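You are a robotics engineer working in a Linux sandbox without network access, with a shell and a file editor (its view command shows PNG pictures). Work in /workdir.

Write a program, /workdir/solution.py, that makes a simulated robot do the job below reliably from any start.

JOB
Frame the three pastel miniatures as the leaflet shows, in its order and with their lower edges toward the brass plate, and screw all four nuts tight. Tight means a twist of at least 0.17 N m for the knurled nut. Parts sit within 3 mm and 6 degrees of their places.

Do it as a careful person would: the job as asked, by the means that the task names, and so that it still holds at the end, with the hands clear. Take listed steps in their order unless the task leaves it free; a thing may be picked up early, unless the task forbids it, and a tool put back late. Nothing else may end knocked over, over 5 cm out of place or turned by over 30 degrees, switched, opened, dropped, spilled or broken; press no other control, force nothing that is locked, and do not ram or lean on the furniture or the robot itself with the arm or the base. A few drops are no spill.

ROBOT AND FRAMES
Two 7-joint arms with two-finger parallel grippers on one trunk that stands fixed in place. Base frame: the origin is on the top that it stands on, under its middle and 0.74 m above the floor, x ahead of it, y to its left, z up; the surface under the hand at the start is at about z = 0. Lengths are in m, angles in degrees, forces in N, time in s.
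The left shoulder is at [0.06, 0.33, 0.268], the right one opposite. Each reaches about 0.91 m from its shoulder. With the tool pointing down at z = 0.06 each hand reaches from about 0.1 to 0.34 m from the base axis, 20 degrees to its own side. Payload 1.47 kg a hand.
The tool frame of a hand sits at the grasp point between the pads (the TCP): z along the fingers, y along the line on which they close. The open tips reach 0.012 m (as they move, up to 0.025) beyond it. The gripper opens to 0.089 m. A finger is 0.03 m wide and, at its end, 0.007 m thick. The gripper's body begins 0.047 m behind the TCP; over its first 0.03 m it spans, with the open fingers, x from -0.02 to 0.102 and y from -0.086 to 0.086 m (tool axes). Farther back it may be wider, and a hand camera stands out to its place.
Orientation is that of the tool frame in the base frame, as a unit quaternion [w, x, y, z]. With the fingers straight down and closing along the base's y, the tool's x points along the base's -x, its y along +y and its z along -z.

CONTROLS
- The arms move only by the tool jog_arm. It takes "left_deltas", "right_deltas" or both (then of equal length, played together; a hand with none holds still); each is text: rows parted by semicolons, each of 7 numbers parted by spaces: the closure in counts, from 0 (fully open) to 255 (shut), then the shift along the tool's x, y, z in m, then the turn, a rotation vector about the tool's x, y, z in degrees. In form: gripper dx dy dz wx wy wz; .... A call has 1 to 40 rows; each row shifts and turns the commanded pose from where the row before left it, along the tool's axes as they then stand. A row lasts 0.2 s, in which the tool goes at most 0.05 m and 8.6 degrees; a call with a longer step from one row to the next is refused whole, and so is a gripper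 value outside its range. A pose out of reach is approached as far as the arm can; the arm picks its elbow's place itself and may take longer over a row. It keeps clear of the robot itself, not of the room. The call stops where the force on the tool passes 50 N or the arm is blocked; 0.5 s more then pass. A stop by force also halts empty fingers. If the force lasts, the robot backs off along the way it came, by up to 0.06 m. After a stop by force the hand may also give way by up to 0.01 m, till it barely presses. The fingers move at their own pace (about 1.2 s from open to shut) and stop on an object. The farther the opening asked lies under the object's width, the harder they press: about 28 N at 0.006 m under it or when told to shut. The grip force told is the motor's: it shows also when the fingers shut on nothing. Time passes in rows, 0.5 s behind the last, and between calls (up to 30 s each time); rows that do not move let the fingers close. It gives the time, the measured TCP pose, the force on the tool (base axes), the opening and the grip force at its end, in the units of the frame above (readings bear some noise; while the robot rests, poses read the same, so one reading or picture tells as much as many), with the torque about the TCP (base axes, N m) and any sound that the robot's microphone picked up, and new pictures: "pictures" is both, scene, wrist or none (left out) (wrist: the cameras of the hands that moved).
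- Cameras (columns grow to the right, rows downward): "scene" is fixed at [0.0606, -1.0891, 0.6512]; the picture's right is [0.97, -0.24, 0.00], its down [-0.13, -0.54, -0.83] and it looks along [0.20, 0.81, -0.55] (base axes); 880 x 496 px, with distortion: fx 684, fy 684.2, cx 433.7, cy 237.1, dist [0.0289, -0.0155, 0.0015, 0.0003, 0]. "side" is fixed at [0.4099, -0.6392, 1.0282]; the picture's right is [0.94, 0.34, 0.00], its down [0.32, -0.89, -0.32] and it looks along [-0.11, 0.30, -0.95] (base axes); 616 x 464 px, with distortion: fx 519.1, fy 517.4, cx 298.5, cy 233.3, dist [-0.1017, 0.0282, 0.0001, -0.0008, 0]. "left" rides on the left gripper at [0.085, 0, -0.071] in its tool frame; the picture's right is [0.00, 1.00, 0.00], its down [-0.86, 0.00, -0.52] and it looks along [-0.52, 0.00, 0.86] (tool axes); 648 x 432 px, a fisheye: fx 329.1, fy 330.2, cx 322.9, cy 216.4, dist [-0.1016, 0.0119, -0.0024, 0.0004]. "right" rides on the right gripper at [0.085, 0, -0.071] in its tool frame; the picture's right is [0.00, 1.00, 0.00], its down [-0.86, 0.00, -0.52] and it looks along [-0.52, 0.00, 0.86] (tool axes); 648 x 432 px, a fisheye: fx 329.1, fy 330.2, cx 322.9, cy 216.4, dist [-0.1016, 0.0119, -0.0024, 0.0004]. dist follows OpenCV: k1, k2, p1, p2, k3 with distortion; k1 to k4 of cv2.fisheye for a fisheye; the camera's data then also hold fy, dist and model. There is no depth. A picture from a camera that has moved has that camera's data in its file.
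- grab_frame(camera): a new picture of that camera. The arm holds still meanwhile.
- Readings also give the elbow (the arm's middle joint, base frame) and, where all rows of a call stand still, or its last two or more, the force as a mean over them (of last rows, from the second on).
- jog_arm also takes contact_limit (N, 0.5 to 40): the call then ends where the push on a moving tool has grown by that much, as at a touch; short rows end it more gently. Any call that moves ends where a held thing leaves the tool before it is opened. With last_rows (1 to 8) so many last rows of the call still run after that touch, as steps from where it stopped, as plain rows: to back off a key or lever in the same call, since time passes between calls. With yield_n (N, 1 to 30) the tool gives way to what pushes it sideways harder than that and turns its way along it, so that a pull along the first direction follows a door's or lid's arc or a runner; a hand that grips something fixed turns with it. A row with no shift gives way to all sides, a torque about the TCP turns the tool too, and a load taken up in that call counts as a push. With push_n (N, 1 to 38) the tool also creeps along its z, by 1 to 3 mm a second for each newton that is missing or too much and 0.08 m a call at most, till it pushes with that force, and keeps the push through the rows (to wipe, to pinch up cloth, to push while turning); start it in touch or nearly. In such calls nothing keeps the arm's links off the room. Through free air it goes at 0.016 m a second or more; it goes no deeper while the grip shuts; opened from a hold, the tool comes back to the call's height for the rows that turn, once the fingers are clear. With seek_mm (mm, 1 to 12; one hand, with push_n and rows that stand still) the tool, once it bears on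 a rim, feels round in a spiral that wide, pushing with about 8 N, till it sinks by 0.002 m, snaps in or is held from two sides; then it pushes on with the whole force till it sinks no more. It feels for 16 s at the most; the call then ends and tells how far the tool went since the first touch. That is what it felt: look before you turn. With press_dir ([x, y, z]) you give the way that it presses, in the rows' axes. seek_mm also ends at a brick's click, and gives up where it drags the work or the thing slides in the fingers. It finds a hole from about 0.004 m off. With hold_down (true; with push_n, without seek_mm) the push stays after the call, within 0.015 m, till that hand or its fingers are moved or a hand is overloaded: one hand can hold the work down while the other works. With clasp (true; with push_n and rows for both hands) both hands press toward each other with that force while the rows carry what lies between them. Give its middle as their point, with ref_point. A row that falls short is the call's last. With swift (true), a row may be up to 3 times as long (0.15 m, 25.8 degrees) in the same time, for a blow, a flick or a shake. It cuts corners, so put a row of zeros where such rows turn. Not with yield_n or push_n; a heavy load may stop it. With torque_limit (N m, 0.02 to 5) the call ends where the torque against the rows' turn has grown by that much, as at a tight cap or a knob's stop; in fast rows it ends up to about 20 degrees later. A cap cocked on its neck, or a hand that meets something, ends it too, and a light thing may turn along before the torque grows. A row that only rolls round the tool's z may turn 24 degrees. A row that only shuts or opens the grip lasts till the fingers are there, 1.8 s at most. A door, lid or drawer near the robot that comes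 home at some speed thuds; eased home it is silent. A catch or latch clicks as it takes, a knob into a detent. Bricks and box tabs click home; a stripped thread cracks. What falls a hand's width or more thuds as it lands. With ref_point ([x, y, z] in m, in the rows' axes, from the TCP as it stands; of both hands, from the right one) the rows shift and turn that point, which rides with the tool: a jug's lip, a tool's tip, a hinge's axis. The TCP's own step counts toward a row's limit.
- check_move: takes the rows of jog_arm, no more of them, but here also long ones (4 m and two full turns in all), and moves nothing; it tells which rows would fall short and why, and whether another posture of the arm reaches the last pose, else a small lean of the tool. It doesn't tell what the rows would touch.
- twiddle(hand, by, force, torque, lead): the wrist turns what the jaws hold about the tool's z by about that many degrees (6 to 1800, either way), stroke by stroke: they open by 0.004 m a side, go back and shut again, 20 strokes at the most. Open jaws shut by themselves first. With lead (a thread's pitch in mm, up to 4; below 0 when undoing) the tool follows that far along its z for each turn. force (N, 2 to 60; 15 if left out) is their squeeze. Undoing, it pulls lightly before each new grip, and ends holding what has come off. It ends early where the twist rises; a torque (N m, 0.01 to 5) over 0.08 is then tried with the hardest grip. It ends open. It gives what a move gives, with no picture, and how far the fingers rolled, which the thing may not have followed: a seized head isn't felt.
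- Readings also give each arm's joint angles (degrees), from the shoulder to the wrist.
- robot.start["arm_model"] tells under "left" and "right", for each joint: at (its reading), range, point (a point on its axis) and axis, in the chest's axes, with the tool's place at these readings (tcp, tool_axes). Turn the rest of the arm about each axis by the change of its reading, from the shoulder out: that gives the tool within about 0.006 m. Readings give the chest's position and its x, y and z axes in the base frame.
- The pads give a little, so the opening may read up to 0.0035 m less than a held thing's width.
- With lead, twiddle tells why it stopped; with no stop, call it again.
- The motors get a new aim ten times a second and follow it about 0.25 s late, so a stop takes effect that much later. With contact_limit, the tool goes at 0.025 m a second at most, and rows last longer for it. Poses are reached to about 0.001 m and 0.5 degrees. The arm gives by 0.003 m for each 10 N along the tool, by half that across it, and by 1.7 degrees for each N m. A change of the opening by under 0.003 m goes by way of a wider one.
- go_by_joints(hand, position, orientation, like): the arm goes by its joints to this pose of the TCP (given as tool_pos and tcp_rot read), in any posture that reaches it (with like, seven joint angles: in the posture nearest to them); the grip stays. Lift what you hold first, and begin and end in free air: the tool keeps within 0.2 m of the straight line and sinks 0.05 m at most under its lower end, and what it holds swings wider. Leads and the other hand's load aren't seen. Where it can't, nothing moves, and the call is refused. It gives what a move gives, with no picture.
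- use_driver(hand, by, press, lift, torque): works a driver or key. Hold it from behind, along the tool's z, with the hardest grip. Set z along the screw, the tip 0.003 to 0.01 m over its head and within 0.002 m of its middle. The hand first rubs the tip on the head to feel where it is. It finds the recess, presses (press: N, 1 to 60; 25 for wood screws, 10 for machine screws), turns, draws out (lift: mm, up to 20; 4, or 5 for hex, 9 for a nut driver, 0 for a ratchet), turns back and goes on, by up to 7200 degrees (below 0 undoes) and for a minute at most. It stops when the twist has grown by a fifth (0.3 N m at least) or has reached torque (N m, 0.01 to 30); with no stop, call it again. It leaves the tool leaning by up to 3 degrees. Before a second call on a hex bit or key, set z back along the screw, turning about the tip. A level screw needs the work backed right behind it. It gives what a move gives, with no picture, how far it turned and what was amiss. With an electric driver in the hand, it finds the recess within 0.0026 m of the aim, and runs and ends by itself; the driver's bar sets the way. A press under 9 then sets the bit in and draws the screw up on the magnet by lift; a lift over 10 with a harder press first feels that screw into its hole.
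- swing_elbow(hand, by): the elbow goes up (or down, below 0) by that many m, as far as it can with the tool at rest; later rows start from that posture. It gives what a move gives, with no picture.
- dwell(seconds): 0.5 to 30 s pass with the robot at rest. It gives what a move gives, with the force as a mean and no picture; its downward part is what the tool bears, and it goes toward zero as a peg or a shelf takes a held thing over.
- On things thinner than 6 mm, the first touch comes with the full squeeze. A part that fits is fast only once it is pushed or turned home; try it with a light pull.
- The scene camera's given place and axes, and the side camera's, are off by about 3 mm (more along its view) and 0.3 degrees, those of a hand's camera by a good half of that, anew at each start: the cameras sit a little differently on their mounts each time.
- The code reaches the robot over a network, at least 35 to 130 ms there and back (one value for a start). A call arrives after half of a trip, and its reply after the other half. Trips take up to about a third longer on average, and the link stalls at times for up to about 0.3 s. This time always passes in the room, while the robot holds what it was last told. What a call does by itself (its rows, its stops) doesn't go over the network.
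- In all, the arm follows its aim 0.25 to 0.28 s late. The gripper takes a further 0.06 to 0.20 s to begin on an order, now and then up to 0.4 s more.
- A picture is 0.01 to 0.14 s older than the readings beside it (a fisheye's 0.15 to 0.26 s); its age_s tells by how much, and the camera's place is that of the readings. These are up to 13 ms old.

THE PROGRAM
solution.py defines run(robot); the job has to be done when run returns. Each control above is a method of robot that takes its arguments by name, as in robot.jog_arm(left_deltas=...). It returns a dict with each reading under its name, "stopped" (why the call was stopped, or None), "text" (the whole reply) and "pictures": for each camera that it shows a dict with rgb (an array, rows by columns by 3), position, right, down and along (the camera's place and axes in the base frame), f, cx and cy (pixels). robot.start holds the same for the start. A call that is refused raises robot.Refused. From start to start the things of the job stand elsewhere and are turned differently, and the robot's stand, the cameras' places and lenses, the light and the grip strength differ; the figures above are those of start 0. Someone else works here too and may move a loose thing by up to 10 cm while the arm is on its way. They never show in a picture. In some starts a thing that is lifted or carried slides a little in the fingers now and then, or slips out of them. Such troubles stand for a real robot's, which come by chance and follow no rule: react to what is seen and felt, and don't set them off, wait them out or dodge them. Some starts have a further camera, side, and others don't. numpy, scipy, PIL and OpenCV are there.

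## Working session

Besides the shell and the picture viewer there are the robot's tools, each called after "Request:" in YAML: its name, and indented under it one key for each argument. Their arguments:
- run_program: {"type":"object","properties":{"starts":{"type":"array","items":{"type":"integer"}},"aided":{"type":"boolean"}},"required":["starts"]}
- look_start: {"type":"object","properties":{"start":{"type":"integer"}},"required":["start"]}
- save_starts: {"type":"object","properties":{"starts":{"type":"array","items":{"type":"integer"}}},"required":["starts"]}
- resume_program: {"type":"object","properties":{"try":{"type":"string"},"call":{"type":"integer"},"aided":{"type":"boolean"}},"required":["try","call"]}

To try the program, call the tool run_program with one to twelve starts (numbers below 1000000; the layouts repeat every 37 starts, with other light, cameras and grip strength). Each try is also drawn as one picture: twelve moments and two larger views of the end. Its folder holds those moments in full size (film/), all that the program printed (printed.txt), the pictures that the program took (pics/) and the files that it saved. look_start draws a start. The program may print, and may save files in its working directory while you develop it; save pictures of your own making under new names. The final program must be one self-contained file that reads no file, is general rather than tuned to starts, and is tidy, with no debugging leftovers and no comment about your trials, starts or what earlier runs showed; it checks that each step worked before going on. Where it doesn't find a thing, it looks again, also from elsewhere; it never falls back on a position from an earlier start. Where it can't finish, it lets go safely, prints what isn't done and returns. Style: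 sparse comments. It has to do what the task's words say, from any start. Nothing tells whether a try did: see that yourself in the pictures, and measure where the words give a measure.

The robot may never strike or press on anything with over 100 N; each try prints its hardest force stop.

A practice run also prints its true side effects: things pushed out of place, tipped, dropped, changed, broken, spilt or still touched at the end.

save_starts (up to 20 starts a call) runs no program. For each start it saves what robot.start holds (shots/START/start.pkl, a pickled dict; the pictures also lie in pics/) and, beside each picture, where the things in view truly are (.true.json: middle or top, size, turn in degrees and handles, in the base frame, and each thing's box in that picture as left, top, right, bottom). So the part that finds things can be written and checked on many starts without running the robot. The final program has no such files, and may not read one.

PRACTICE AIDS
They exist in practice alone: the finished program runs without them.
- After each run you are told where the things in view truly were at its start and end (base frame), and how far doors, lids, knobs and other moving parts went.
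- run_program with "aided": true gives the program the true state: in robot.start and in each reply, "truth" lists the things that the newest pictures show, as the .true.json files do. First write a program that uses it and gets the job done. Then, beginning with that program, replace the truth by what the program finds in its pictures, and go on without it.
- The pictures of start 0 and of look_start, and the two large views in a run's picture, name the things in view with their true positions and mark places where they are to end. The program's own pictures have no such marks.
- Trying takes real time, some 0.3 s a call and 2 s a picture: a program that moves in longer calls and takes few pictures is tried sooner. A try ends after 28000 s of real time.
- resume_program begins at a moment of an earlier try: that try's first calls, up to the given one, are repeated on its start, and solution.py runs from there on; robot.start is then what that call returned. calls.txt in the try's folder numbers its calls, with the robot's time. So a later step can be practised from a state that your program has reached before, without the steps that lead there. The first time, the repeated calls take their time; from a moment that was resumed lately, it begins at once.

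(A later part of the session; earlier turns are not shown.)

```bash
cd /workdir; cat dev/p3_cam.py dev/p4_fit.py
```

```text
# ---------------------------------------------------------------- cameras

class View:
    def __init__(self, picture, T=None):
        self.rgb = np.ascontiguousarray(picture["rgb"][..., :3]).astype(np.float32)
        given = pose(picture["position"], from_axes(picture["right"], picture["down"], picture["along"]))
        self.T = given if T is None else T
        self.focal = np.array([picture["f"], picture.get("fy", picture["f"])])
        self.middle = np.array([picture["cx"], picture["cy"]])
        self.k = np.r_[picture.get("dist", []), np.zeros(5)]
        self.fisheye = picture.get("model") == "fisheye"
        self.usable = np.zeros(self.rgb.shape[:2], np.uint8)
        self.usable[3:-3, 3:-3] = 1
        if self.fisheye:
            rows, columns = np.indices(self.usable.shape)
            self.usable[np.hypot(columns - self.middle[0], rows - self.middle[1]) > 0.92 * self.focal[0]] = 0
            self.usable[rows > self.middle[1] + 0.51 * self.focal[1]] = 0

    @property
    def eye(self):
        return self.T[:3, 3]

    def project(self, points):
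        c, k = (np.asarray(points, float) - self.eye) @ self.T[:3, :3], self.k
        r = np.maximum(np.hypot(c[..., 0], c[..., 1]), 1e-9)
        angle = np.arctan2(r, c[..., 2])
        if self.fisheye:
            t = np.minimum(angle, 1.4)
            flat = c[..., :2] * (t * np.polyval([k[3], k[2], k[1], k[0], 1], t * t) / r)[..., None]
        else:
            flat = c[..., :2] * (np.tan(np.minimum(angle, 0.9)) / r)[..., None]
            x, y = flat[..., 0], flat[..., 1]
            r2 = x * x + y * y
            flat = flat * np.polyval([k[4], k[1], k[0], 1], r2)[..., None] + np.stack(
                [2 * k[2] * x * y + k[3] * (r2 + 2 * x * x), k[2] * (r2 + 2 * y * y) + 2 * k[3] * x * y], -1)
        return flat * self.focal + self.middle

    def sample(self, pixels, image=None):
        image = self.rgb if image is None else image
        grid = pixels.reshape(len(pixels), -1, 2).astype(np.float32)
        out = cv2.remap(image, grid, None, cv2.INTER_LINEAR, borderMode=cv2.BORDER_CONSTANT)
        return out.reshape(pixels.shape[:-1] + image.shape[2:])

    def shows(self, pixels):
        return self.sample(pixels, self.usable) > 0

    def blank(self, balls):
        """Marks what these balls hide as unusable."""
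        way = balls[:, :3] - self.eye
        distance = np.linalg.norm(way, axis=1)
        ahead = (way @ self.T[:3, 2] > 0.2 * distance) & (distance > 1.3 * balls[:, 3])
        across = unit(np.cross(way, self.T[:3, 2] + 1e-3))
        turn = np.linspace(0, 2 * np.pi, 12, endpoint=False)[:, None, None]
        rim = np.cos(turn) * across + np.sin(turn) * np.cross(unit(way), across)
        rim = self.project(balls[:, :3] + rim * (1.05 * balls[:, 3:] + 0.0025))
        for i in np.flatnonzero(ahead):
            cv2.fillConvexPoly(self.usable, np.int32(np.round(rim[:, i])), 0)
        self.usable = cv2.morphologyEx(self.usable, cv2.MORPH_OPEN, np.ones((15, 15), np.uint8))

    def without(self, points):
        """A copy in which the solid that these points span is unusable."""
        view = copy.copy(self)
        view.usable = self.usable.copy()
        cv2.fillConvexPoly(view.usable, cv2.convexHull(np.int32(np.round(self.project(points)))), 0)
        return view


# ---------------------------------------------------------------- fitting outlines to pictures
# An outline maps the eye's place to points on a thing's visible edges, the edges' directions and the way out.

def rectangle(x, y, half_x, half_y, z=0.0, step=0.004):
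    rows = []
    for out, along, a, b in ((X, Y, half_x, half_y), (Y, X, half_y, half_x)):
        for side in (1, -1):
            rows += [[[x, y, z] + side * a * out + s * along, along, side * out]
                     for s in np.linspace(0.003 - b, b - 0.003, int(2 * b / step))]
    return np.array(rows)


MAT_EDGES = np.vstack([rectangle(0, 0, *np.array(SIZE["frame"][:2]) / 2, step=0.005)]
                      + [rectangle(x, WINDOW_Y, *WINDOW_HALF, step=0.005) * [[1], [1], [-1]] for x in WINDOW_X]
                      + [rectangle(0, -0.0485, 0.03, 0.0065, 0.0007, 0.003) * [[1], [1], [-1]]])


def mat_outline(eye):
    return MAT_EDGES


BOARD_EDGES = rectangle(*BOARD_MIDDLE, *BOARD_HALF, BOARD_TOP, 0.012)


def board_outline(eye):
    return BOARD_EDGES


LEAFLET_SLOPE = rot(X, 60)
LEAFLET_EDGES = rectangle(0, 0.1485, 0.21, 0.1485, step=0.006)
LEAFLET_EDGES = LEAFLET_EDGES[LEAFLET_EDGES[:, 0, 1] < 0.2] @ LEAFLET_SLOPE.T


def leaflet_outline(eye):
    return LEAFLET_EDGES


def circle(x, y, z, radius, n=20):
    turn = np.linspace(0, 2 * np.pi, n, endpoint=False)
    out = np.c_[np.cos(turn), np.sin(turn), 0 * turn]
    return np.stack([[x, y, z] + radius * out, np.cross(Z, out), out], 1)


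def box_outline(size, marks=()):
    half, edges = np.array(size) / 2, []
    for (a, b, c), sb, sc in itertools.product(((0, 1, 2), (1, 0, 2), (2, 0, 1)), (1, -1), (1, -1)):
        along, out = np.eye(3)[a], sb * np.eye(3)[b] + sc * np.eye(3)[c]
        steps = np.linspace(0.0025 - half[a], half[a] - 0.0025, int(size[a] / (0.003 if size[a] > 0.03 else 0.002)) - 1)
        edges.append((b, sb, c, sc, np.array([[out * half + s * along - half[2] * Z, along, out] for s in steps])))

    def outline(eye):
        e = eye + half[2] * Z
        facing = [(int(sb * e[b] > half[b]) + int(sc * e[c] > half[c]), c == 2 and sc == 1, rows)
                  for b, sb, c, sc, rows in edges]
        return np.vstack([rows for front, top, rows in facing if front == 1 or (front == 2 and top)] + list(marks))
    return outline


NUT_RIMS = [circle(0, 0, z, radius, 48) for radius, z in ((0.011, 0), (0.0125, -0.002), (0.0125, -0.014),
                                                          (0.0095, -0.016))]


def nut_outline(eye):
    r, out = SIZE["nut"][0] / 2, NUT_RIMS[0][:, 2]
    faces, rows = [Z, 4 * out + 3 * Z, out, 2 * out - 3 * Z, -Z], []
    for i, rim in enumerate(NUT_RIMS):
        before, after = (((eye - rim[:, 0]) * face).sum(1) > 0 for face in faces[i:i + 2])
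        edges = np.stack([rim[:, 0], rim[:, 1], unit(faces[i]) + unit(faces[i + 1])], 1)
        rows.append(edges[(before != after) | (before & (i == 0))])
    if np.hypot(*eye[:2]) > 3 * r:
        for side in (1, -1):
            n = rot(Z, heading(eye) + side * np.degrees(np.arccos(r / np.hypot(*eye[:2])))) @ X
            rows.append([[r * n + z * Z, Z, n] for z in np.linspace(-0.003, -0.013, 6)])
    return np.vstack(rows)


OUTLINES = {"miniature": box_outline(SIZE["miniature"]), "nut": nut_outline,
            "bar": box_outline(SIZE["bar"], [circle(0, y, 0, 0.0049) for y in STUDS[:2, 1]])}


PANE_EDGES = np.vstack([rectangle(0, 0, *np.array(SIZE["pane"][:2]) / 2)]
                       + [circle(*stud, 0, 0.0039, 12) * [[1], [1], [-1]] for stud in STUDS])


def pane_outline(eye):
    return PANE_EDGES


def outline_at(T, outline):
    """The outline of a thing that stands at T."""
    def moved(eye):
        edges = outline(apply(inv(T), eye)) @ T[:3, :3].T
        edges[:, 0] += T[:3, 3]
        return edges
    return moved


def other_colour(inside, outside):
    return np.linalg.norm(inside - outside, axis=-1) / np.sqrt(3)


def whiter_inside(inside, outside):
    return np.maximum(inside[..., 2] - outside[..., 2], 0)


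def brighter_inside(inside, outside):
    return np.maximum(inside.mean(-1) - outside.mean(-1), 0)


def veiled_inside(inside, outside):
    return np.maximum((inside - outside) @ [-1.67, 2.33, 0.33], 0)


def find_edges(view, T, outline, contrast, radius, hiders):
    """For each visible outline point: its place, the pixel shift per m of its motion, the contrast across it."""
    edges = outline(apply(inv(T), view.eye))
    points, along, out = apply(T, edges[:, 0]), edges[:, 1] @ T[:3, :3].T, edges[:, 2] @ T[:3, :3].T
    pixels = view.project(points)
    slope = np.stack([view.project(points + 1e-4 * axis) - pixels for axis in np.eye(3)], -1) / 1e-4
    tangent = unit(np.einsum("nij,nj->ni", slope, along))
    normal = tangent[:, ::-1] * [-1, 1]
    normal *= np.where(np.einsum("ni,nij,nj->n", normal, slope, out) < 0, -1, 1)[:, None]
    seen = view.shows(pixels + 2 * normal) & view.shows(pixels - 2 * normal)
    if hiders:
        seen &= ~behind(view.eye, points, hiders)
    if not seen.any():
        return None
    points, pixels, tangent, normal = points[seen], pixels[seen], tangent[seen], normal[seen]
    offsets = np.arange(-radius - 1, radius + 1.1, 0.5)
    line = pixels[:, None] + offsets[:, None] * normal[:, None]
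    profile = sum(view.sample(line + k * tangent[:, None]) for k in (-2, -1, 0, 1, 2)) / 5
    strength = contrast(profile[:, :-4], profile[:, 4:]) * view.shows(line)[:, 2:-2]
    shade = cv2.blur(profile.mean(2), (13, 1), borderType=cv2.BORDER_REPLICATE)[:, 2:-2] + 12
    return points, np.einsum("ni,nij->nj", normal, slope[seen]), offsets[2:-2], strength, shade


def pick_edges(offsets, strength, shade, expected, spread, faint):
    """Offset of the most telling edge near where it is expected, and how far it can be trusted."""
    peak = np.zeros(strength.shape, bool)
    peak[:, 1:-1] = (strength[:, 1:-1] >= strength[:, :-2]) & (strength[:, 1:-1] > strength[:, 2:])
    clear = peak * np.minimum(strength / shade / faint, 2.5) ** 2
    at = (clear / (1 + ((offsets - expected[:, None]) / spread) ** 2)).argmax(1)
    rows = np.arange(len(at))
    near = np.abs(offsets - offsets[at, None]) < 1.6
    mass = np.maximum(strength - 0.6 * strength[rows, at, None], 0) * near + 1e-9
    return (mass * offsets).sum(1) / mass.sum(1), np.clip(clear[rows, at] - 0.25, 0, 1)


def motion_rows(points, slope, T):
    return np.c_[slope @ T[:3, :3], np.cross(points - T[:3, 3], slope) @ T[:3, :3]]


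def settle_edges(J, found, doubt, prior, radius, faint):
    """Least-squares step that lays the outline on the edges found; also the share of it that then lies on one."""
    offsets, strength, shade = found
    step = np.zeros(J.shape[1])
    for spread in np.geomspace(radius, max(0.6, radius / 5), 5):
        offset, trust = pick_edges(offsets, strength, shade, J @ step, spread, faint)
        weight = trust / (1 + ((offset - J @ step) / spread) ** 2) ** 2 / (1 + spread) ** 2
        step = np.linalg.solve(J.T @ (weight[:, None] * J) + np.diag(doubt ** -2.0),
                               J.T @ (weight * offset) + prior / doubt ** 2)
    return step, trust * (np.abs(offset - J @ step) < 1.0)


def fit(views, T, outline, contrast, doubt, radii=(10, 5, 3), hiders=(), faint=0.1):
    """Moves T onto the thing; doubt is how far it may be off along and about its own axes (m, degrees)."""
    doubt = np.maximum(np.r_[doubt[:3], np.radians(doubt[3:])], 1e-7)
    start, hits = T, np.zeros(1)
    for radius in radii:
        found = [f for f in (find_edges(view, T, outline, contrast, radius, hiders) for view in views) if f]
        if sum(len(f[0]) for f in found) < 12:
            return T, 0.0
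        points, slope, strength, shade = (np.concatenate([f[i] for f in found]) for i in (0, 1, 3, 4))
        back = inv(T) @ start
        step, hits = settle_edges(motion_rows(points, slope, T), (found[0][2], strength, shade), doubt,
                                  np.r_[back[:3, 3], rotvec(back[:3, :3])], radius, faint)
        T = T @ twist(step)
    return T, hits.mean()


def fit_frame(views, T, hiders=(), radii=(10, 5, 3)):
    return fit(views, T, mat_outline, brighter_inside, [0.01, 0.01, 0, 0, 0, 5], radii, hiders, 0.2)


def fit_mount(views, frame, mount):
    """Finds the frame, and where the camera sits on its hand, from views all round the frame."""
    doubt = np.r_[0.02, 0.02, [1e-7] * 3, 0.2, [0.002] * 3, [0.005] * 3]
    hits = np.zeros(1)
    for radius in (10, 6, 3, 3):
        rows, parts = [], []
        for view in views:
            view.T = view.tool @ mount
            found = find_edges(view, frame, mat_outline, brighter_inside, radius, ())
            if found:
                rows.append(np.c_[motion_rows(*found[:2], frame), -motion_rows(*found[:2], view.T)])
                parts.append(found)
        if not parts:
            break
        back = inv(mount) @ MOUNT
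        step, hits = settle_edges(np.vstack(rows), (parts[0][2], *(np.vstack([f[i] for f in parts]) for i in (3, 4))),
                                  doubt, np.r_[np.zeros(6), back[:3, 3], rotvec(back[:3, :3])], radius, 0.2)
        frame, mount = frame @ twist(step[:6]), mount @ twist(step[6:])
    return frame, mount, hits.mean()


# ---------------------------------------------------------------- spotting things

def stamp(half, yaw, step):
    """A thing's own x and y at each cell of a square patch in which it lies turned by yaw."""
    cells = sheet(pose(R=rot(Z, -yaw)), half, half, step)
    return cells[..., 0], cells[..., 1]


def correlate(image, kernel):
    return cv2.filter2D(image, -1, kernel.astype(np.float32), borderType=cv2.BORDER_CONSTANT)


def spot_frame(view):
    """Best match for the white mat with its dark windows and brass plate: pose and likeness."""
    step = 0.005
    ground = sheet(pose([0.5, 0, MAT_TOP]), 0.55, 0.75, step)
    pixels = view.project(ground)
    shown = view.shows(pixels).astype(np.float32)
    image = view.sample(pixels).min(2) / 255 * shown
    best = 0.0, None
    for yaw in range(0, 360, 6):
        x, y = stamp(0.16, yaw, step)
        area = (np.abs(x) < 0.142) & (np.abs(y) < 0.072)
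        pattern = np.where((np.abs(x) < 0.13) & (np.abs(y) < 0.06), 1.0, 0.4)
        pattern[(np.abs(np.abs(np.abs(x) - 0.036) - 0.036) < WINDOW_HALF[0])
                & (np.abs(y - WINDOW_Y) < WINDOW_HALF[1])] = 0.2
        pattern[(np.abs(x) < 0.03) & (np.abs(y + 0.049) < 0.0065)] = 0.2
        pattern = (pattern - pattern[area].mean()) / pattern[area].std() * area
        count = np.maximum(correlate(shown, area), 1)
        mean = correlate(image, area) / count
        spread = np.sqrt(np.maximum(correlate(image * image, area) / count - mean * mean, 0) + 0.003)
        likeness = (correlate(image, pattern) - mean * correlate(shown, pattern)) / spread / area.sum()
        at = np.unravel_index(likeness.argmax(), likeness.shape)
        if likeness[at] > best[0]:
            best = likeness[at], pose(ground[at], rot(Z, yaw))
    return best
```

```bash
cd /workdir; cat dev/p5_parts.py dev/p6_hand.py
```

```text
# ---------------------------------------------------------------- finding the loose parts
# Redness, yellowness and lightness against the grey board, in bands from a miniature's upper edge to its lower.
LOOKS = {"sunset": [[0.21, 0.24, 0.26, 0.26, 0.21, -0.12, -0.17, -0.10, 0.10, 0.11],
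                    [-0.08, 0.02, 0.14, 0.25, 0.28, -0.19, -0.22, -0.07, 0.22, 0.23],
                    [0.26, 0.30, 0.31, 0.33, 0.31, -0.01, 0.01, 0.10, 0.29, 0.29]],
         "birch": [[0.19, 0.18, 0.20, 0.20, 0.13, 0.03, 0.03, 0.24, 0.30, 0.38],
                   [0.57, 0.59, 0.63, 0.60, 0.40, 0.18, 0.14, 0.37, 0.45, 0.56],
                   [0.16, 0.18, 0.18, 0.16, 0.09, -0.01, -0.07, 0.00, -0.03, -0.16]],
         "moonlight": [[-0.24, -0.24, -0.21, -0.24, -0.25, -0.26, -0.36, -0.23, -0.28, -0.39],
                       [-0.55, -0.56, -0.50, -0.56, -0.59, -0.59, -0.56, -0.33, -0.42, -0.58],
                       [-0.45, -0.44, -0.36, -0.47, -0.50, -0.49, -0.28, 0.02, -0.10, -0.30]]}
CELL = 0.002


def kind_of(name):
    return "miniature" if name in ORDER else name


def tints(rgb):
    r, g, b = np.moveaxis(np.log(rgb + 6), -1, 0)
    return np.stack([r - g, (r + g) / 2 - b, (r + g + b) / 3], -1)


def clarity(view, points):
    """How well the view shows these points of a level surface; 1 is just enough."""
    way = view.eye - points
    distance = np.linalg.norm(way, axis=-1)
    inside = np.minimum(cv2.distanceTransform(view.usable, cv2.DIST_L2, 3) / 20, 1)
    return (way[..., 2] / distance) ** 6 / distance ** 4 / 3 * view.sample(view.project(points), inside)


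def chart(views, ground):
    """The tints on a grid of points as the views together show them, and the clarity there."""
    weights = [clarity(view, ground) for view in views]
    total = sum(weights) + 1e-9
    rgb = sum(view.sample(view.project(ground)) * weight[..., None] for view, weight in zip(views, weights))
    return tints(rgb / total[..., None]).astype(np.float32), total


def edges_by_heading(image, shown):
    """For every fifth degree, how plainly the chart's tint changes that way at each cell, from 0 to 1."""
    inner = cv2.erode(shown.astype(np.uint8), np.ones((3, 3), np.uint8))[..., None]
    x, y = (cv2.Sobel(image / np.float32([0.08, 0.13, 0.2]), -1, dx, 1 - dx, scale=0.25) * inner for dx in (0, 1))
    xx, xy, yy = (x * x).sum(2), (x * y).sum(2), (y * y).sum(2)
    edges = {}
    for yaw in range(0, 180, 5):
        c, s = np.float32(rot(Z, yaw)[:2, 0])
        across = np.clip(c * c * xx + 2 * c * s * xy + s * s * yy, 0, xx + yy)
        plain = np.clip(np.sqrt(across) - 1.2 * np.sqrt(xx + yy - across), 0, 1)
        edges[yaw] = cv2.dilate(plain, np.ones((2, 2), np.uint8), anchor=(0, 0))
    return edges


def gathered(image, offsets):
    """At each cell, the image's mean over these offsets from it."""
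    cells = np.round(offsets[:, :2] / CELL - 0.5).astype(int)
    pad = np.abs(cells).max()
    padded, (n, m) = np.pad(image, pad), image.shape
    return sum(padded[i:i + n, j:j + m] for i, j in cells + pad) / len(cells)


def peaks(score, least, most):
    tops = np.argwhere((score > least) & (score == cv2.dilate(score, np.ones((5, 5), np.uint8))))
    kept = []
    for at in sorted(map(tuple, tops), key=lambda at: -score[at]):
        if len(kept) < most and all(np.hypot(*np.subtract(at, other)) * CELL > 0.018 for other in kept):
            kept.append(at)
    return kept


def spot_boxes(kind, edges, image):
    """Cells and yaws at which the chart shows the outline of a miniature, a bar or the pane."""
    half, scores, light = np.array(SIZE[kind][:2]) / 2, [], image[..., 2]
    pits = np.clip((cv2.blur(light, (9, 9)) - cv2.blur(light, (2, 2), anchor=(0, 0))) / 0.3, 0, 1)
    for yaw in edges:
        R, sides = rot(Z, yaw), []
        for a, b in ((0, 1), (1, 0)):
            line = np.linspace(-1, 1, int(half[b] / 0.004) + 2)[:, None] * (half[b] - 0.003) * R[:, b]
            sides += [gathered(edges[(yaw + 90 * a) % 180], line + side * half[a] * R[:, a]) for side in (1, -1)]
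        ends = gathered(pits, STUDS[:2, 1:] * R[:, 1]) if kind == "bar" else np.minimum(*sides[2:])
        scores.append((sum(sides) / 2 + np.minimum(*sides[:2]) + ends) / 4)
    return [(at, 5 * int(np.argmax([score[at] for score in scores]))) for at in peaks(np.max(scores, 0), 0.55, 7)]


def spot_nuts(edges, image, shown):
    """Cells at which the chart shows something small and round, or small and golden."""
    ring = np.array([rot(Z, yaw) @ X for yaw in range(0, 360, 20)])
    circular = sum(gathered(edges[20 * i % 180], 0.012 * ring[i:i + 1]) for i in range(18)) / 18
    gold = np.clip(image[..., 1] - 1.5 * np.abs(image[..., 0] - 0.1), 0, 0.7) * shown
    golden = cv2.blur(gold, (7, 7)) - np.max([gathered(gold, 0.023 * ring[i:i + 3]) for i in range(0, 18, 3)], 0)
    return [(at, 0) for at in peaks(np.float32((np.maximum(circular, 0.4 + golden) + 0.3 * golden) * shown), 0.65, 9)]


def best_views(views, point, most=3):
    ranked = sorted(((clarity(view, point[None])[0], i) for i, view in enumerate(views)), reverse=True)
    return [views[i] for clear, i in ranked[:most] if clear > 0.3]


def hollowness(views, T):
    """How much darker a face is at T than round about it, in the view that faces it best; None if none does."""
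    points = apply(T, np.vstack([circle(0, 0, 0, radius, 12)[:, 0] for radius in (0.0015, 0.0072)]))
    facing = [(unit(view.eye - T[:3, 3]) @ T[:3, 2], i) for i, view in enumerate(views)
              if view.shows(view.project(points)).all()]
    if not facing or max(facing)[0] < 0.3:
        return None
    view = views[max(facing)[1]]
    light = tints(view.sample(view.project(points)))[:, 2]
    return np.median(light[12:]) - light[:12].mean()


def flipped(kind, T):
    return T @ turned_about([0, 0, -SIZE[kind][2] / 2], X, 180)


def middle_of(kind, T):
    return apply(T, [0, 0, -SIZE[kind][2] / 2])


def name_picture(views, T, grey):
    """Which miniature lies at T, if any: its name, and T with y toward its upper edge."""
    image, clear = chart(views, sheet(T @ pose([0, 0.0019, 0]), 0.022, 0.0361, 0.0038)[:, :-1])
    weight = (clear > 1e-6)[..., None] + 1e-9
    bands = (((image - grey) * weight).sum(0) / weight.sum(0)).reshape(10, 2, 3).mean(1)
    seen = (clear > 1e-6).mean(0).reshape(10, 2).min(1) > 0.4
    if seen.sum() < 7:
        return None
    matches = []
    for name, turn in itertools.product(ORDER, (0, 180)):
        a, b = (np.array(LOOKS[name]).T[::1 if turn else -1][seen], bands[seen])
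        a, b = ((c - c.mean(0) * [0, 0, 1]) / [0.06, 0.1, 0.15] for c in (a, b))
        strength = np.clip((a * b).sum() / (a * a).sum(), 0.6, 1.4)
        matches.append((np.sqrt(np.mean((b / strength - a) ** 2)), name, turn))
    (mismatch, name, turn), (second, _, _) = sorted(matches)[:2]
    return (name, T @ pose(R=rot(Z, turn))) if mismatch < min(1.6, 0.7 * second) else None


def goldenness(views, T, grey):
    points = middle_of("nut", T) + np.vstack([circle(0, 0, 0.004, r, 12)[:, 0] for r in (0.004, 0.008, 0.0105)])
    seen = [tints(view.sample(view.project(points)))[view.shows(view.project(points))] - grey for view in views]
    return max((np.percentile(t[:, 1] - t[:, 0] + 0.4 * np.maximum(t[:, 2], 0), 70) for t in seen if len(t)), default=0)


# ---------------------------------------------------------------- one arm and its hand

class Hand:
    def __init__(self, robot, side, readings):
        self.robot, self.side, self.readings = robot, side, readings
        self.chain = Chain(robot.start["arm_model"][side],
                           pose(readings["chest position"], np.array(readings["chest axes"]).T))
        self.mount, self.aim, self.asked = MOUNT, self.pose, OPEN
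        self.load = self.hold = self.grip = self.waits = None
        self.parked = False

    def read(self, name):
        return self.readings[f"{self.side}_{name}"]

    @property
    def pose(self):
        w, x, y, z = self.read("tcp_rot")
        return pose(self.read("tool_pos"), Rotation.from_quat([x, y, z, w]).as_matrix())

    @property
    def joints(self):
        return np.radians(self.read("joint angles"))

    @property
    def holds(self):
        return self.read("gripper_force") > 5 and self.read("opening") > self.asked + 0.0015

    def shape(self):
        """The hand and its load in the tool frame."""
        balls = hand_balls(self.read("opening"))
        return np.vstack([balls, placed(self.hold, part_balls(self.load.kind))]) if self.load else balls

    def balls(self, opaque=False):
        shape = hand_balls(self.read("opening")) if opaque and self.load and self.load.kind == "pane" else self.shape()
        return np.vstack([self.chain.balls(self.joints)[1], placed(self.pose, shape)])

    def call(self, control, **arguments):
        try:
            reply = getattr(self.robot, control)(**arguments)
        except self.robot.Refused as refusal:
            raise Trouble(f"{control} was refused: {refusal}")
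        self.readings.update(reply)
        if self.load and not self.holds:
            part, self.load, self.aim = self.load, None, self.pose
            part.T = self.pose @ self.hold
            raise Trouble(f"the {part.name} slipped out of the fingers")
        return reply

    def arrive(self, goal, reply):
        distance, angle = gap(goal, self.pose)
        if reply["stopped"] or distance > 0.005 or angle > 3:
            self.aim = self.pose
            raise Trouble(reply["stopped"] or f"the {self.side} hand fell short")
        self.aim = goal

    def rows(self, start, goal, opening, step):
        distance, angle = gap(start, goal)
        n = int(max(1, np.ceil(distance / step), np.ceil(angle / min(8, 600 * step))))
        closure = int(np.clip(round((OPEN - opening) / 0.0003496), 0, 255))
        poses = [between(start, goal, i / n) for i in range(n + 1)]
        steps = [inv(a) @ b for a, b in zip(poses, poses[1:])]
        return [f"{closure} " + " ".join(f"{v:.6f}" for v in np.r_[s[:3, 3], np.degrees(rotvec(s[:3, :3]))])
                for s in steps]

    def follow(self, path, step=0.02):
        """Goes through pairs of tool pose and opening."""
        rows, start, self.parked = [], self.aim, False
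        for goal, opening in path:
            rows += self.rows(start, goal, opening, step)
            start, self.asked = goal, opening
        for i in range(0, len(rows), 40):
            reply = self.call("jog_arm", **{f"{self.side}_deltas": "; ".join(rows[i:i + 40])})
            if reply["stopped"]:
                break
        self.arrive(start, reply)

    def move(self, *poses, step=0.02):
        self.follow([(T, self.asked) for T in poses], step)

    def feel(self, goal, force, step=0.002):
        """Goes toward the goal until something pushes back; tells how far short of it that was."""
        way, self.parked = goal[:3, 3] - self.aim[:3, 3], False
        rows = self.rows(self.aim, goal, self.asked, max(step, np.linalg.norm(way) / 39))[:40]
        reply = self.call("jog_arm", contact_limit=force, **{f"{self.side}_deltas": "; ".join(rows)})
        if not reply["stopped"]:
            self.arrive(goal, reply)
            return 0.0
        short = float(np.clip((goal[:3, 3] - self.pose[:3, 3]) @ unit(way), 1e-6, np.linalg.norm(way)))
        self.aim = between(goal, self.aim, short / np.linalg.norm(way))
        return short

    def press(self, force, rows):
        """Pushes straight down, giving way to all sides, so that a part finds its own way onto a stud."""
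        self.call("jog_arm", push_n=force, yield_n=1, press_dir=(-self.aim[2, :3]).tolist(),
                  **{f"{self.side}_deltas": "; ".join(self.rows(self.aim, self.aim, self.asked, 0.02) * rows)})
        self.aim = self.pose

    def strain(self):
        self.call("dwell", seconds=0.6)
        return np.r_[self.read("ft_force"), self.read("wrist_torque")]

    def open(self, opening, rows=1):
        if opening > self.asked:
            self.load = None
        self.follow([(self.aim, min(opening, OPEN))] * rows)

    def swing(self, q, goal):
        x, y, z, w = Rotation.from_matrix(goal[:3, :3]).as_quat().tolist()
        self.parked = False
        self.arrive(goal, self.call("go_by_joints", hand=self.side, position=goal[:3, 3].tolist(),
                                    orientation=[w, x, y, z], like=np.degrees(q).tolist()))

    def look(self):
        self.call("dwell", seconds=0.5)
        view = View(self.robot.grab_frame(camera=self.side)["pictures"][self.side], self.pose @ self.mount)
        view.tool = self.pose
        view.blank(placed(self.pose, hand_balls(self.read("opening"))))
        return view


class Space:
    """What one arm has to keep clear of, and how it gets about in between."""

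    def __init__(self, hand, balls, boxes):
        self.chain, self.boxes = hand.chain, boxes
        self.balls = np.vstack([MAST, balls])
        self.foot = hand.chain.balls(hand.joints)[1][:7]

    def tool_room(self, T, shape):
        balls = placed(T, shape)
        return min(room_to_boxes(balls, self.boxes), room_to_balls(balls, np.vstack([self.balls, self.foot])) - 0.01)

    def arm_room(self, q, shape, margin):
        T, links = self.chain.balls(q)
        hand = placed(T, shape)
        return min(room_to_boxes(links[7:], self.boxes) - 0.015, room_to_boxes(hand, self.boxes) - margin,
                   room_to_balls(np.vstack([links[9:], hand]), self.balls) - 0.012,
                   room_to_balls(np.vstack([links[22:], hand]), links[:13]) - 0.012)

    def follow(self, q, poses):
        """The joint angles at each pose, when the arm goes on from q by small moves."""
        run = [q]
        for T in poses:
            run.append(self.chain.solve(T, run[-1]))
            if run[-1] is None or np.abs(run[-1] - run[-2]).max() > 0.8:
                return None
        return run

    def serves(self, q, poses, shape):
        run = self.follow(q, poses)
        return run is not None and all(self.arm_room(later, shape, -1) >= 0 for later in run[1:])

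    def postures(self, poses, shape, margin=0.01):
        """Joint angles for the first pose from which the others follow by small moves."""
        if self.tool_room(poses[0], shape) >= margin:
            for seed in self.chain.seeds(poses[0]):
                q = self.chain.solve(poses[0], seed)
                if q is not None and self.arm_room(q, shape, margin) >= 0 and self.serves(q, poses[1:], shape):
                    yield q

    def posture(self, poses, shape):
        return next(self.postures(poses, shape), None)

    def ease(self, q, poses):
        """The least room on such a run, counting the joints' distance from their stops too."""
        return min(min(self.arm_room(now, hand_balls(OPEN), -1), 0.2 * (now - self.chain.low).min(),
                       0.2 * (self.chain.high - now).min()) for now in self.follow(q, poses))

    def carry(self, q, start, poses, shape):
        """A run of tool poses that takes a load from start to the first pose, and the joint angles at its end."""
        if self.posture(poses, shape) is not None:
            slack = min(0, self.arm_room(q, shape, 0.008) - 0.002)
            for path in self.chain.arcs(start, poses[0]):
                run = self.follow(q, path)
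                if (run and self.serves(run[-1], poses[1:], shape)
                        and all(self.arm_room(now, shape, 0.008) >= slack for now in run[1:])):
                    return path, run[-1]
        return None

    def route(self, start, end, shape):
        """Joint angles to go through, each leg a straight and nearly level run of the joints."""
        slack = min(0, self.arm_room(start, shape, 0.008) - 0.002)

        def clear(a, b):
            n = int(np.abs(b - a).max() / 0.05) + 2
            return all(self.arm_room(a + (b - a) * s, shape, 0.008) >= slack
                       for s in sorted(np.arange(1, n) / n, key=lambda s: abs(s - 0.5)))

        def lifted(q, height):
            above = self.chain.solve(raised(self.chain.forward(q)[0], height), q)
            return q if above is None else above

        def detour(spread):
            return np.clip((start + end) / 2 + random.normal(0, spread, 7), self.chain.low, self.chain.high)

        random = np.random.default_rng(0)
        ways = itertools.chain([[]], ([lifted(start, h), lifted(end, h)] for h in (0.04, 0.1, 0.18)),
                               ([lifted(start, 0.06), detour(0.2 + 0.005 * i), lifted(end, 0.06)] for i in range(120)))
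        for way in ways:
            stops = [start, *way, end]
            if all(clear(a, b) for a, b in zip(stops, stops[1:])):
                return [q for a, b in zip(stops, stops[1:]) for q in self.legs(a, b)]
        return None

    def legs(self, a, b):
        ends = [self.chain.forward(q)[0][:3, 3] for q in (a, b)]
        middle = self.chain.forward((a + b) / 2)[0][:3, 3]
        if (np.linalg.norm(middle - np.mean(ends, 0)) > 0.1 or middle[2] < min(ends[0][2], ends[1][2]) - 0.02):
            return self.legs(a, (a + b) / 2) + self.legs((a + b) / 2, b)
        return [b] if np.abs(b - a).max() > 1e-6 else []
```

```bash
cd /workdir; cat dev/p7_bench.py dev/p7_scout.py
```

```text
# ---------------------------------------------------------------- the bench: what is where

class Part:
    def __init__(self, kind, name, T=None):
        self.kind, self.name, self.T = kind, name, T
        self.seat, self.tight = None, False

    @property
    def middle(self):
        return middle_of(self.kind, self.T)

    def box(self, margin=0.0):
        return box(self.T, np.add(SIZE[self.kind], [2 * margin, 2 * margin, 0]))


class Bench:
    GAZE = unit([-0.26, 0, 0.966])

    def __init__(self, robot):
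        self.robot = robot
        readings = dict(robot.start)
        self.left, self.right = self.hands = [Hand(robot, side, readings) for side in ("left", "right")]
        self.frame = self.board = self.leaflet = self.grey = None
        self.pane = Part("pane", "pane")
        self.parts, self.failed = [self.pane], []

    @property
    def main(self):
        return self.by_reach(self.frame[:3, 3])[0]

    @property
    def stand(self):
        """Where the pane lies while it is on its rests."""
        return self.board @ pose([*PANE_STAND, REST_TOP + SIZE["pane"][2]], rot(Z, -90))

    def other(self, hand):
        return self.right if hand is self.left else self.left

    def fixtures(self):
        """The table and, once the board is known, what stands round it: rests, leaflet, wall, peg rail, shelf."""
        boxes = [block(np.eye(4), [-2, -2, -1], [2, 2, 0])]
        if self.board is not None:
            B, (x, y) = self.board, PANE_STAND
            boxes += [block(B, [*BOARD_MIDDLE - BOARD_HALF, -0.1], [*BOARD_MIDDLE + BOARD_HALF, BOARD_TOP]),
                      *(box(B @ pose([x, y + side, REST_TOP]), (0.07, 0.01, 0.03)) for side in (-0.072, 0.072)),
                      self.leaflet_box(),
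                      block(B, [-2, 0.32, 0], [2, 1, 2]), block(B, [-0.53, 0.23, 0.38], [0.13, 1, 0.52]),
                      block(B, [-2, 0.07, 0.7], [2, 1, 2])]
        return boxes

    def leaflet_box(self):
        if self.leaflet is None:
            return block(self.board @ pose([0, 0.105, 0.006], LEAFLET_SLOPE), [-0.285, -0.007, -0.3], [0.285, 0.31, 0])
        return block(self.leaflet @ pose(R=LEAFLET_SLOPE), [-0.213, -0.007, -0.3], [0.213, 0.3, 0.003])

    def frame_boxes(self):
        if self.frame is None:
            return []
        return [box(self.frame, SIZE["frame"])] + [
            box(self.frame @ pose([*stud, STUD_TOP - MAT_TOP]), (0.006, 0.006, STUD_TOP - MAT_TOP)) for stud in STUDS]

    def part_boxes(self, but=None):
        return [p.box(0 if p.seat is not None else 0.002) for p in self.parts if p.T is not None and p is not but]

    def off_board(self, points):
        """How far each point lies outside the board's two pairs of edges."""
        return np.abs(apply(inv(self.board), points)[..., :2] - BOARD_MIDDLE) - BOARD_HALF

    def resting(self, kind, middle, yaw, slack=0.005):
        """The poses a part can have with its middle over this point: flat, or propped on an edge of the board."""
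        w, l, t = SIZE[kind]
        R, off = rot(Z, yaw), self.off_board(middle)
        sides = np.sign(apply(inv(self.board), middle)[:2] - BOARD_MIDDLE)
        poses = [pose([*middle[:2], BOARD_TOP + t], R)] if off.max() < slack else []
        free = False
        for axis in (0, 1):
            out = sides[axis] * self.board[:3, axis]
            extent = w / 2 if kind == "nut" else (abs(out @ R[:, 0]) * w + abs(out @ R[:, 1]) * l) / 2
            free |= off[axis] > extent - slack
            if -slack < off[axis] < extent + slack and off[1 - axis] < extent:
                d = np.clip(off[axis] - (0.004 if kind == "nut" else 0.001), 0.001, extent)
                lean = np.arcsin(BOARD_TOP / (d + extent))
                tilted = rot(np.cross(Z, out), np.degrees(lean)) @ R
                height = BOARD_TOP - d * np.tan(lean) + t / 2 * np.cos(lean)
                poses.append(pose([*middle[:2], height] + tilted[:, 2] * t / 2, tilted))
        return poses + ([pose([*middle[:2], t], R)] if free or not poses else [])

    def space(self, hand, but=None, alone=False):
        """What the hand must avoid; alone supposes the other arm has been parked."""
        other = self.other(hand)
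        balls = other.chain.balls(self.parking(other)[0][1])[1] if alone else other.balls()
        return Space(hand, balls, self.fixtures() + self.frame_boxes() + self.part_boxes(but))

    def go(self, hand, *poses):
        """Takes the empty hand to the first pose, in a posture that also serves the others; tells if it got there."""
        space, shape = self.space(hand), hand.shape()
        for q in itertools.islice(space.postures(poses, shape), 4):
            route = space.route(hand.joints, q, shape)
            try:
                if route is not None:
                    for stop in route[:-1]:
                        hand.swing(stop, hand.chain.forward(stop)[0])
                    hand.swing(q, poses[0])
                    return True
            except Trouble:
                continue
        return False

    def carry(self, hand, *poses):
        found = self.space(hand).carry(hand.joints, hand.aim, poses, hand.shape())
        if found is None:
            raise Trouble(f"there is no way to carry the {hand.load.name}")
        hand.move(*found[0], step=0.025)

    def parking(self, hand):
        """Tool poses and joint angles at which the hand can wait, those farthest from the frame first."""
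        if hand.waits is None:
            space, middle = Space(hand, MAST, self.fixtures()), apply(self.board, [0.05, -0.1, 0])
            spots = [pose(hand.chain.shoulder * [1, 1, 0] + rot(Z, a) @ [0.45, 0, 0.28], downward(a))
                     for a in range(-120, 121, 10)]
            hand.waits = [(T, q) for T in sorted(spots, key=lambda T: -np.linalg.norm(T[:3, 3] - middle))
                          if abs(apply(inv(self.board), T[:3, 3])[0]) < 0.85
                          for q in itertools.islice(space.postures([T], hand_balls(OPEN), 0.08), 1)
                          if space.tool_room(T, hand_balls(OPEN)) > 0.08]
        return hand.waits

    def park(self, hand):
        if not hand.parked:
            if not any(self.go(hand, T) for T, _ in self.parking(hand)):
                raise Trouble(f"the {hand.side} hand has no place to wait")
            hand.parked = True

    def look(self, hand):
        view = hand.look()
        view.blank(np.vstack([MAST, self.other(hand).balls(opaque=True), hand.balls()[:26]]))
        return view

    def gazes(self, hand, target, distance, yaws, leans=(0, 12, -12, 25, -25)):
        """Tool poses from which the camera has the target in the free half of its picture."""
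        outward = (target - hand.chain.shoulder) * [1, 1, 0]
        for lean, yaw in itertools.product(leans, yaws):
            R = rot(np.cross(outward, Z), lean) @ downward(yaw)
            yield pose(target - R @ (hand.mount[:3, 3] + distance * self.GAZE), R)

    def look_at(self, hand, target, distance, yaws=None):
        if yaws is None:
            now, outward = heading(hand.aim[:3, 0]), heading(target - hand.chain.shoulder)
            yaws = sorted(outward + np.arange(-135, 136, 45), key=lambda yaw: abs(wrapped(yaw - now)))
        for T in self.gazes(hand, target, distance, yaws):
            if self.space(hand).tool_room(T, hand.shape()) > 0.025 and self.go(hand, T):
                return self.look(hand)
        return None

    def look_from(self, hand, eye, points):
        """A picture from this very place, with the points clear of the fingers."""
        across, now = np.cross(eye - hand.chain.shoulder, Z), heading(hand.aim[:3, 0])
        for lean, turn in itertools.product((0, 15, -15, 30), sorted(range(-180, 180, 30), key=abs)):
            R = rot(across, lean) @ downward(now + turn)
            T = pose(eye - R @ hand.mount[:3, 3], R)
            x, y, z = apply(inv(T @ hand.mount), points).T
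            if ((np.abs(x) < z) & (y > -0.62 * z) & (y < 0.16 * z)).all():
                if self.space(hand).tool_room(T, hand.shape()) > 0.02 and self.go(hand, T):
                    return self.look(hand)
        return None

    def by_reach(self, point):
        return sorted(self.hands, key=lambda hand: abs(np.linalg.norm((point - hand.chain.shoulder)[:2]) - 0.42))

    def glances(self):
        """The pictures of the start, then new ones from higher up and turned aside."""
        start = self.robot.start["pictures"]
        for name in sorted(start, key=lambda name: name not in ("left", "right")):
            view = View(start[name])
            view.blank(np.vstack([hand.balls() for hand in self.hands]))
            yield view
        for hand in self.hands:
            place, yaw = hand.aim[:3, 3] + 0.07 * Z, heading(hand.aim[:3, 0])
            for turn in (0, 60, 120, -60, -120):
                if self.go(hand, pose(place, downward(yaw + turn))):
                    yield self.look(hand)

    def find_frame(self):
        for view in self.glances():
            likeness, T = spot_frame(view)
            if likeness > 0.6:
                T, support = fit_frame([view], T, radii=(6, 3))
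                if support > 0.8:
                    self.frame, self.board = T, level(T, 0)
                    return
        raise Trouble("the frame is not in sight")

    def check_frame(self, views):
        hiders = [p.box(0.001) for p in self.parts if p.T is not None and p.kind != "pane"] + self.frame_boxes()[1:]
        hiders += [box(raised(h.pose @ h.hold, 0.001), np.add(SIZE[h.load.kind], 0.002)) for h in self.hands
                   if h.load and h.load.kind != "pane"]
        T, support = fit_frame(views, self.frame, hiders, (6, 3, 3))
        if support < 0.6:
            T, support = fit_frame(views, T, hiders, (20, 12, 6, 3))
        if support < 0.6:
            likeness, T = spot_frame(views[0])
            T, support = fit_frame(views, T, hiders) if likeness > 0.4 else (T, 0)
            if support < 0.6 or gap(T, self.frame)[1] > 90:
                raise Trouble("the frame cannot be made out")
        distance, angle = gap(T, self.frame)
        self.frame = T
        for part in self.parts:
            if part.seat is not None:
                part.T = T @ part.seat
        if distance > 0.012 or angle > 6:
            raise Trouble("the frame has moved")

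    def calibrate(self, hand):
        """Measures the frame from all round it, and with it the place of this hand's camera."""
        self.park(self.other(hand))
        outward, views = heading(self.frame[:3, 3] - hand.chain.shoulder), []
        for farther in (0, 0.05):
            for turn, x, distance in ((-140, 0.05, 0.19), (-70, -0.05, 0.24), (0, 0, 0.17), (70, 0.05, 0.24),
                                      (140, -0.05, 0.19)):
                yaws = outward + turn * np.array([1, 0.8, 0.6])
                views += filter(None, [self.look_at(hand, apply(self.frame, [x, 0, 0]), distance + farther, yaws)])
            frame, mount, support = fit_mount(views, self.frame, hand.mount)
            if len(views) >= 3 and support > 0.75:
                self.frame, hand.mount = frame, mount
                return views
            with contextlib.suppress(Trouble):
                self.check_frame(views[-1:])
            views = []
        raise Trouble("the frame could not be measured")

    def measure_fixtures(self, views):
        board, support = fit(views, level(self.frame, 0), board_outline, other_colour, [0.01, 0.01, 0, 0, 0, 3])
        if support > 0.55:
            self.board = board
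        tries = [fit(views, self.board @ pose([x, 0.12, 0.006]), leaflet_outline, whiter_inside,
                     [0.01, 0.01, 0, 0, 0, 2], (16, 8, 4), faint=0.06) for x in np.linspace(-0.06, 0.06, 7)]
        leaflet, support = max(tries, key=lambda found: found[1])
        if support > 0.75:
            self.leaflet = leaflet


class Scout(Bench):
    """Keeps the list of loose parts in step with the pictures."""
    SEARCHED = (-0.48, -0.44), (0.48, 0.15)
    OVERVIEW = (-0.33, -0.04), (-0.25, -0.26), (0, -0.2), (0.28, -0.26), (0.3, -0.01)

    def loose(self, name=None):
        return [p for p in self.parts if p.seat is None and p.T is not None and p.kind != "pane"
                and name in (None, p.name)]

    def ground(self, low, high):
        """A grid over this part of the bench (board axes), at the height of the parts' tops."""
        low, high = np.maximum(low, self.SEARCHED[0]), np.minimum(high, self.SEARCHED[1])
        points = sheet(self.board @ pose([*(low + high) / 2, 0.012]), *np.maximum(high - low, 0.1) / 2, CELL)
        points[..., 2] += np.interp(self.off_board(points).max(-1), [-0.02, 0.03], [BOARD_TOP, 0])
        return points

    @staticmethod
    def covers(kind, T, points, margin):
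        local = apply(inv(level(T, 0)), points - (middle_of(kind, T) - T[:3, 3]))
        if kind == "nut":
            return np.hypot(local[..., 0], local[..., 1]) < SIZE[kind][0] / 2 + margin
        return (np.abs(local[..., :2]) < np.array(SIZE[kind][:2]) / 2 + margin).all(-1)

    def fit_part(self, kind, guesses, views, radii=(6, 3, 3)):
        """The best fit from these guesses, each also tried a little aside; a level part stays level."""
        best = guesses[0], 0.0
        asides = {"miniature": [(0.004, 0), (0, 0.004)], "bar": [(0, 0.006)], "nut": []}[kind]
        for aside in [np.zeros(2), *np.array(asides), *-np.array(asides)]:
            for T in guesses:
                doubt = [0.004, 0.004, 0, 0, 0, 4]
                if tilt_of(T) > 1:
                    doubt = [0.002, 0.002, 0.002, 5, 5, 0] if kind == "nut" else [0.004, 0.004, 0.001, 2, 2, 4]
                found = fit(views, T @ pose([*aside, 0]), OUTLINES[kind], other_colour, doubt, radii)
                best = max(best, found, key=lambda found: found[1])
            if best[1] > 0.85:
                break
        return best

    def recognise(self, kind, T, views):
        """The name of the part whose outline lies at T, and T with that part's sides the right way round."""
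        if kind == "miniature":
            return name_picture(views, T, self.grey)
        if kind == "bar":
            holes = [hollowness(views, T @ pose([0, y, 0])) for y in STUDS[:2, 1]]
            return (kind, T) if min((hole for hole in holes if hole is not None), default=0) > 0.12 else None
        top, bottom = (hollowness(views, end) for end in (T, flipped(kind, T)))
        if (top or 0) > 0.25 or (top is None and bottom is not None and bottom < 0.15):
            T = flipped(kind, T)
        return (kind, T) if goldenness(views, T, self.grey) > 0.35 else None

    def examine(self, kind, point, yaw, views, most=3):
        views, guesses = best_views(views, point, most), self.resting(kind, point, yaw)
        T, support = self.fit_part(kind, guesses, views)
        if kind == "nut" and 0.3 < support < 0.75:
            floor = middle_of(kind, min(guesses, key=tilt_of))[2] - SIZE[kind][2] / 2
            if self.off_board(point).max() > 0:
                floor = 0.0
            lying = [pose([*point[:2], floor + SIZE[kind][0] / 2], rot(Z, turn) @ rot(X, 90))
                     @ pose([0, 0, SIZE[kind][2] / 2]) for turn in range(0, 180, 15)]
            other = self.fit_part(kind, lying, views)
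            if other[1] > support + 0.08:
                T, support = other
        return self.recognise(kind, T, views) if support > 0.55 else None

    def sightings(self, views, ground):
        image, clear = chart(views, ground)
        shown = (clear > 1) & ~self.covers("frame", self.frame, ground, 0.003)
        if self.grey is None:
            self.grey = np.median(image[shown & (self.off_board(ground).max(-1) < 0)], 0)
        image -= self.grey
        edges, found = edges_by_heading(image, shown), []
        for kind in ("miniature", "bar", "nut"):
            for cell, yaw in spot_nuts(edges, image, shown) if kind == "nut" else spot_boxes(kind, edges, image):
                seen = shown[cell] and self.examine(kind, ground[cell], yaw + heading(self.board[:3, 0]), views)
                if seen:
                    found.append(Part(kind, *seen))
                    shown &= ~self.covers(kind, seen[1], ground, 0.007)
        return found

    def is_gone(self, part, views):
        corners = apply(part.T, rectangle(0, 0, *np.array(SIZE[part.kind][:2]) / 2 + 0.004)[:, 0])
        return (max(clarity(view, corners).min() for view in views) > 4
                and not self.examine(part.kind, part.middle, heading(part.T[:3, 0]), views))

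    def notice(self, views, point=None, radius=0.15, but=None):
        """Brings the list up to date from new pictures: everywhere, or round a point."""
        if not views:
            return
        middle, radius = (np.zeros(2), 1) if point is None else (apply(inv(self.board), point)[:2], radius)
        seen = self.sightings(views, self.ground(middle - radius, middle + radius))
        for part in self.loose():
            named = [other for other in seen if other.name == part.name]
            same = [other for other in named if np.linalg.norm((other.middle - part.middle)[:2]) < 0.015
                    or part.kind == "miniature"]
            seen = [other for other in seen if other not in same]
            if part is but:
                continue
            if same:
                part.T = same[0].T
            elif self.is_gone(part, views):
                self.parts.remove(part)
        self.parts += seen

    def locate(self, part, fresh, earlier=()):
        """Measures a part anew; the fresh pictures must show it by themselves, in case it has just been moved."""
        kind, before = part.kind, part.T
        T, support = self.fit_part(kind, [before], fresh, (10, 5, 3))
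        if support > 0.55:
            middle = middle_of(kind, T)
            for views in (fresh + list(earlier), fresh):
                name, T = self.examine(kind, middle, heading(before[:3, 0]), views, 6) or (None, T)
                if name == part.name and np.linalg.norm((middle_of(kind, T) - middle)[:2]) < 0.003:
                    part.T = T @ pose(R=rot(Z, heading(T[:3, :3].T @ before[:3, 0]))) if kind == "nut" else T
                    return
        raise Trouble(f"the {part.name} is not where it was seen")

    def look_round(self, point):
        """Pictures of a place from three sides."""
        point, views = np.r_[point[:2], 0.02], []
        for hand in self.by_reach(point):
            self.park(self.other(hand))
            outward = heading(point - hand.chain.shoulder)
            for side in (60, 180, -60):
                eyes = (point + rot(Z, outward + side + turn) @ [out, 0, up]
                        for out, up in ((0.085, 0.19), (0.06, 0.26)) for turn in (0, 30, -30))
                views += itertools.islice(filter(None, (self.look_from(hand, eye, point[None]) for eye in eyes)), 1)
            if len(views) > 1:
                break
        self.notice(views, point, 0.2)
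        return views

    def tour(self, hand, places, distance):
        places = [place for place in apply(self.board, [[x, y, 0] for x, y in places]) if self.by_reach(place)[0] is hand]
        if places:
            self.park(self.other(hand))
        return list(filter(None, (self.look_at(hand, place, distance) for place in places)))

    def search(self, closely):
        places = itertools.product((-0.36, -0.18, 0, 0.18, 0.36), (-0.32, -0.16, 0.02)) if closely else self.OVERVIEW
        places, distance = list(places), 0.2 if closely else 0.3
        self.notice([view for hand in self.hands for view in self.tour(hand, places, distance)])

    def find(self, name):
        for closely in (False, True):
            if not self.loose(name):
                self.search(closely)
        if not self.loose(name):
            raise Trouble(f"no loose {name} is to be seen")
        return self.loose(name)

    def find_pane(self, views):
        """Measures the pane where it was last known; failing that, wherever its faint outline shows."""
        def measured(T):
            return fit(best_views(views, T[:3, 3], 4), T, pane_outline, other_colour, [0.01, 0.01, 0, 0, 0, 4], faint=0.04)

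        T, support = measured(self.pane.T)
        if support < 0.45:
            ground = sheet(level(self.pane.T, self.stand[2, 3]), 0.28, 0.28, CELL)
            image, clear = chart(views, ground)
            spots = spot_boxes("pane", edges_by_heading(image * np.float32([4, 2, 2]), clear > 1), image)
            T, support = max((measured(pose(ground[cell], rot(Z, yaw + heading(self.pane.T[:3, 0]))))
                              for cell, yaw in spots), key=lambda found: found[1], default=(T, 0))
        if support >= 0.45:
            self.pane.T = T
        return support >= 0.45

    def survey(self):
        self.find_frame()
        self.pane.T, views = self.stand, []
        for hand in self.other(self.main), self.main:
            views += self.calibrate(hand)
            self.measure_fixtures(views)
            self.pane.T = self.stand
            views += self.tour(hand, self.OVERVIEW, 0.28)
        self.notice(views)
        self.find_pane(views)
        if any(len(self.loose(name)) < count for name, count in NEEDED.items()):
            self.search(closely=True)
```

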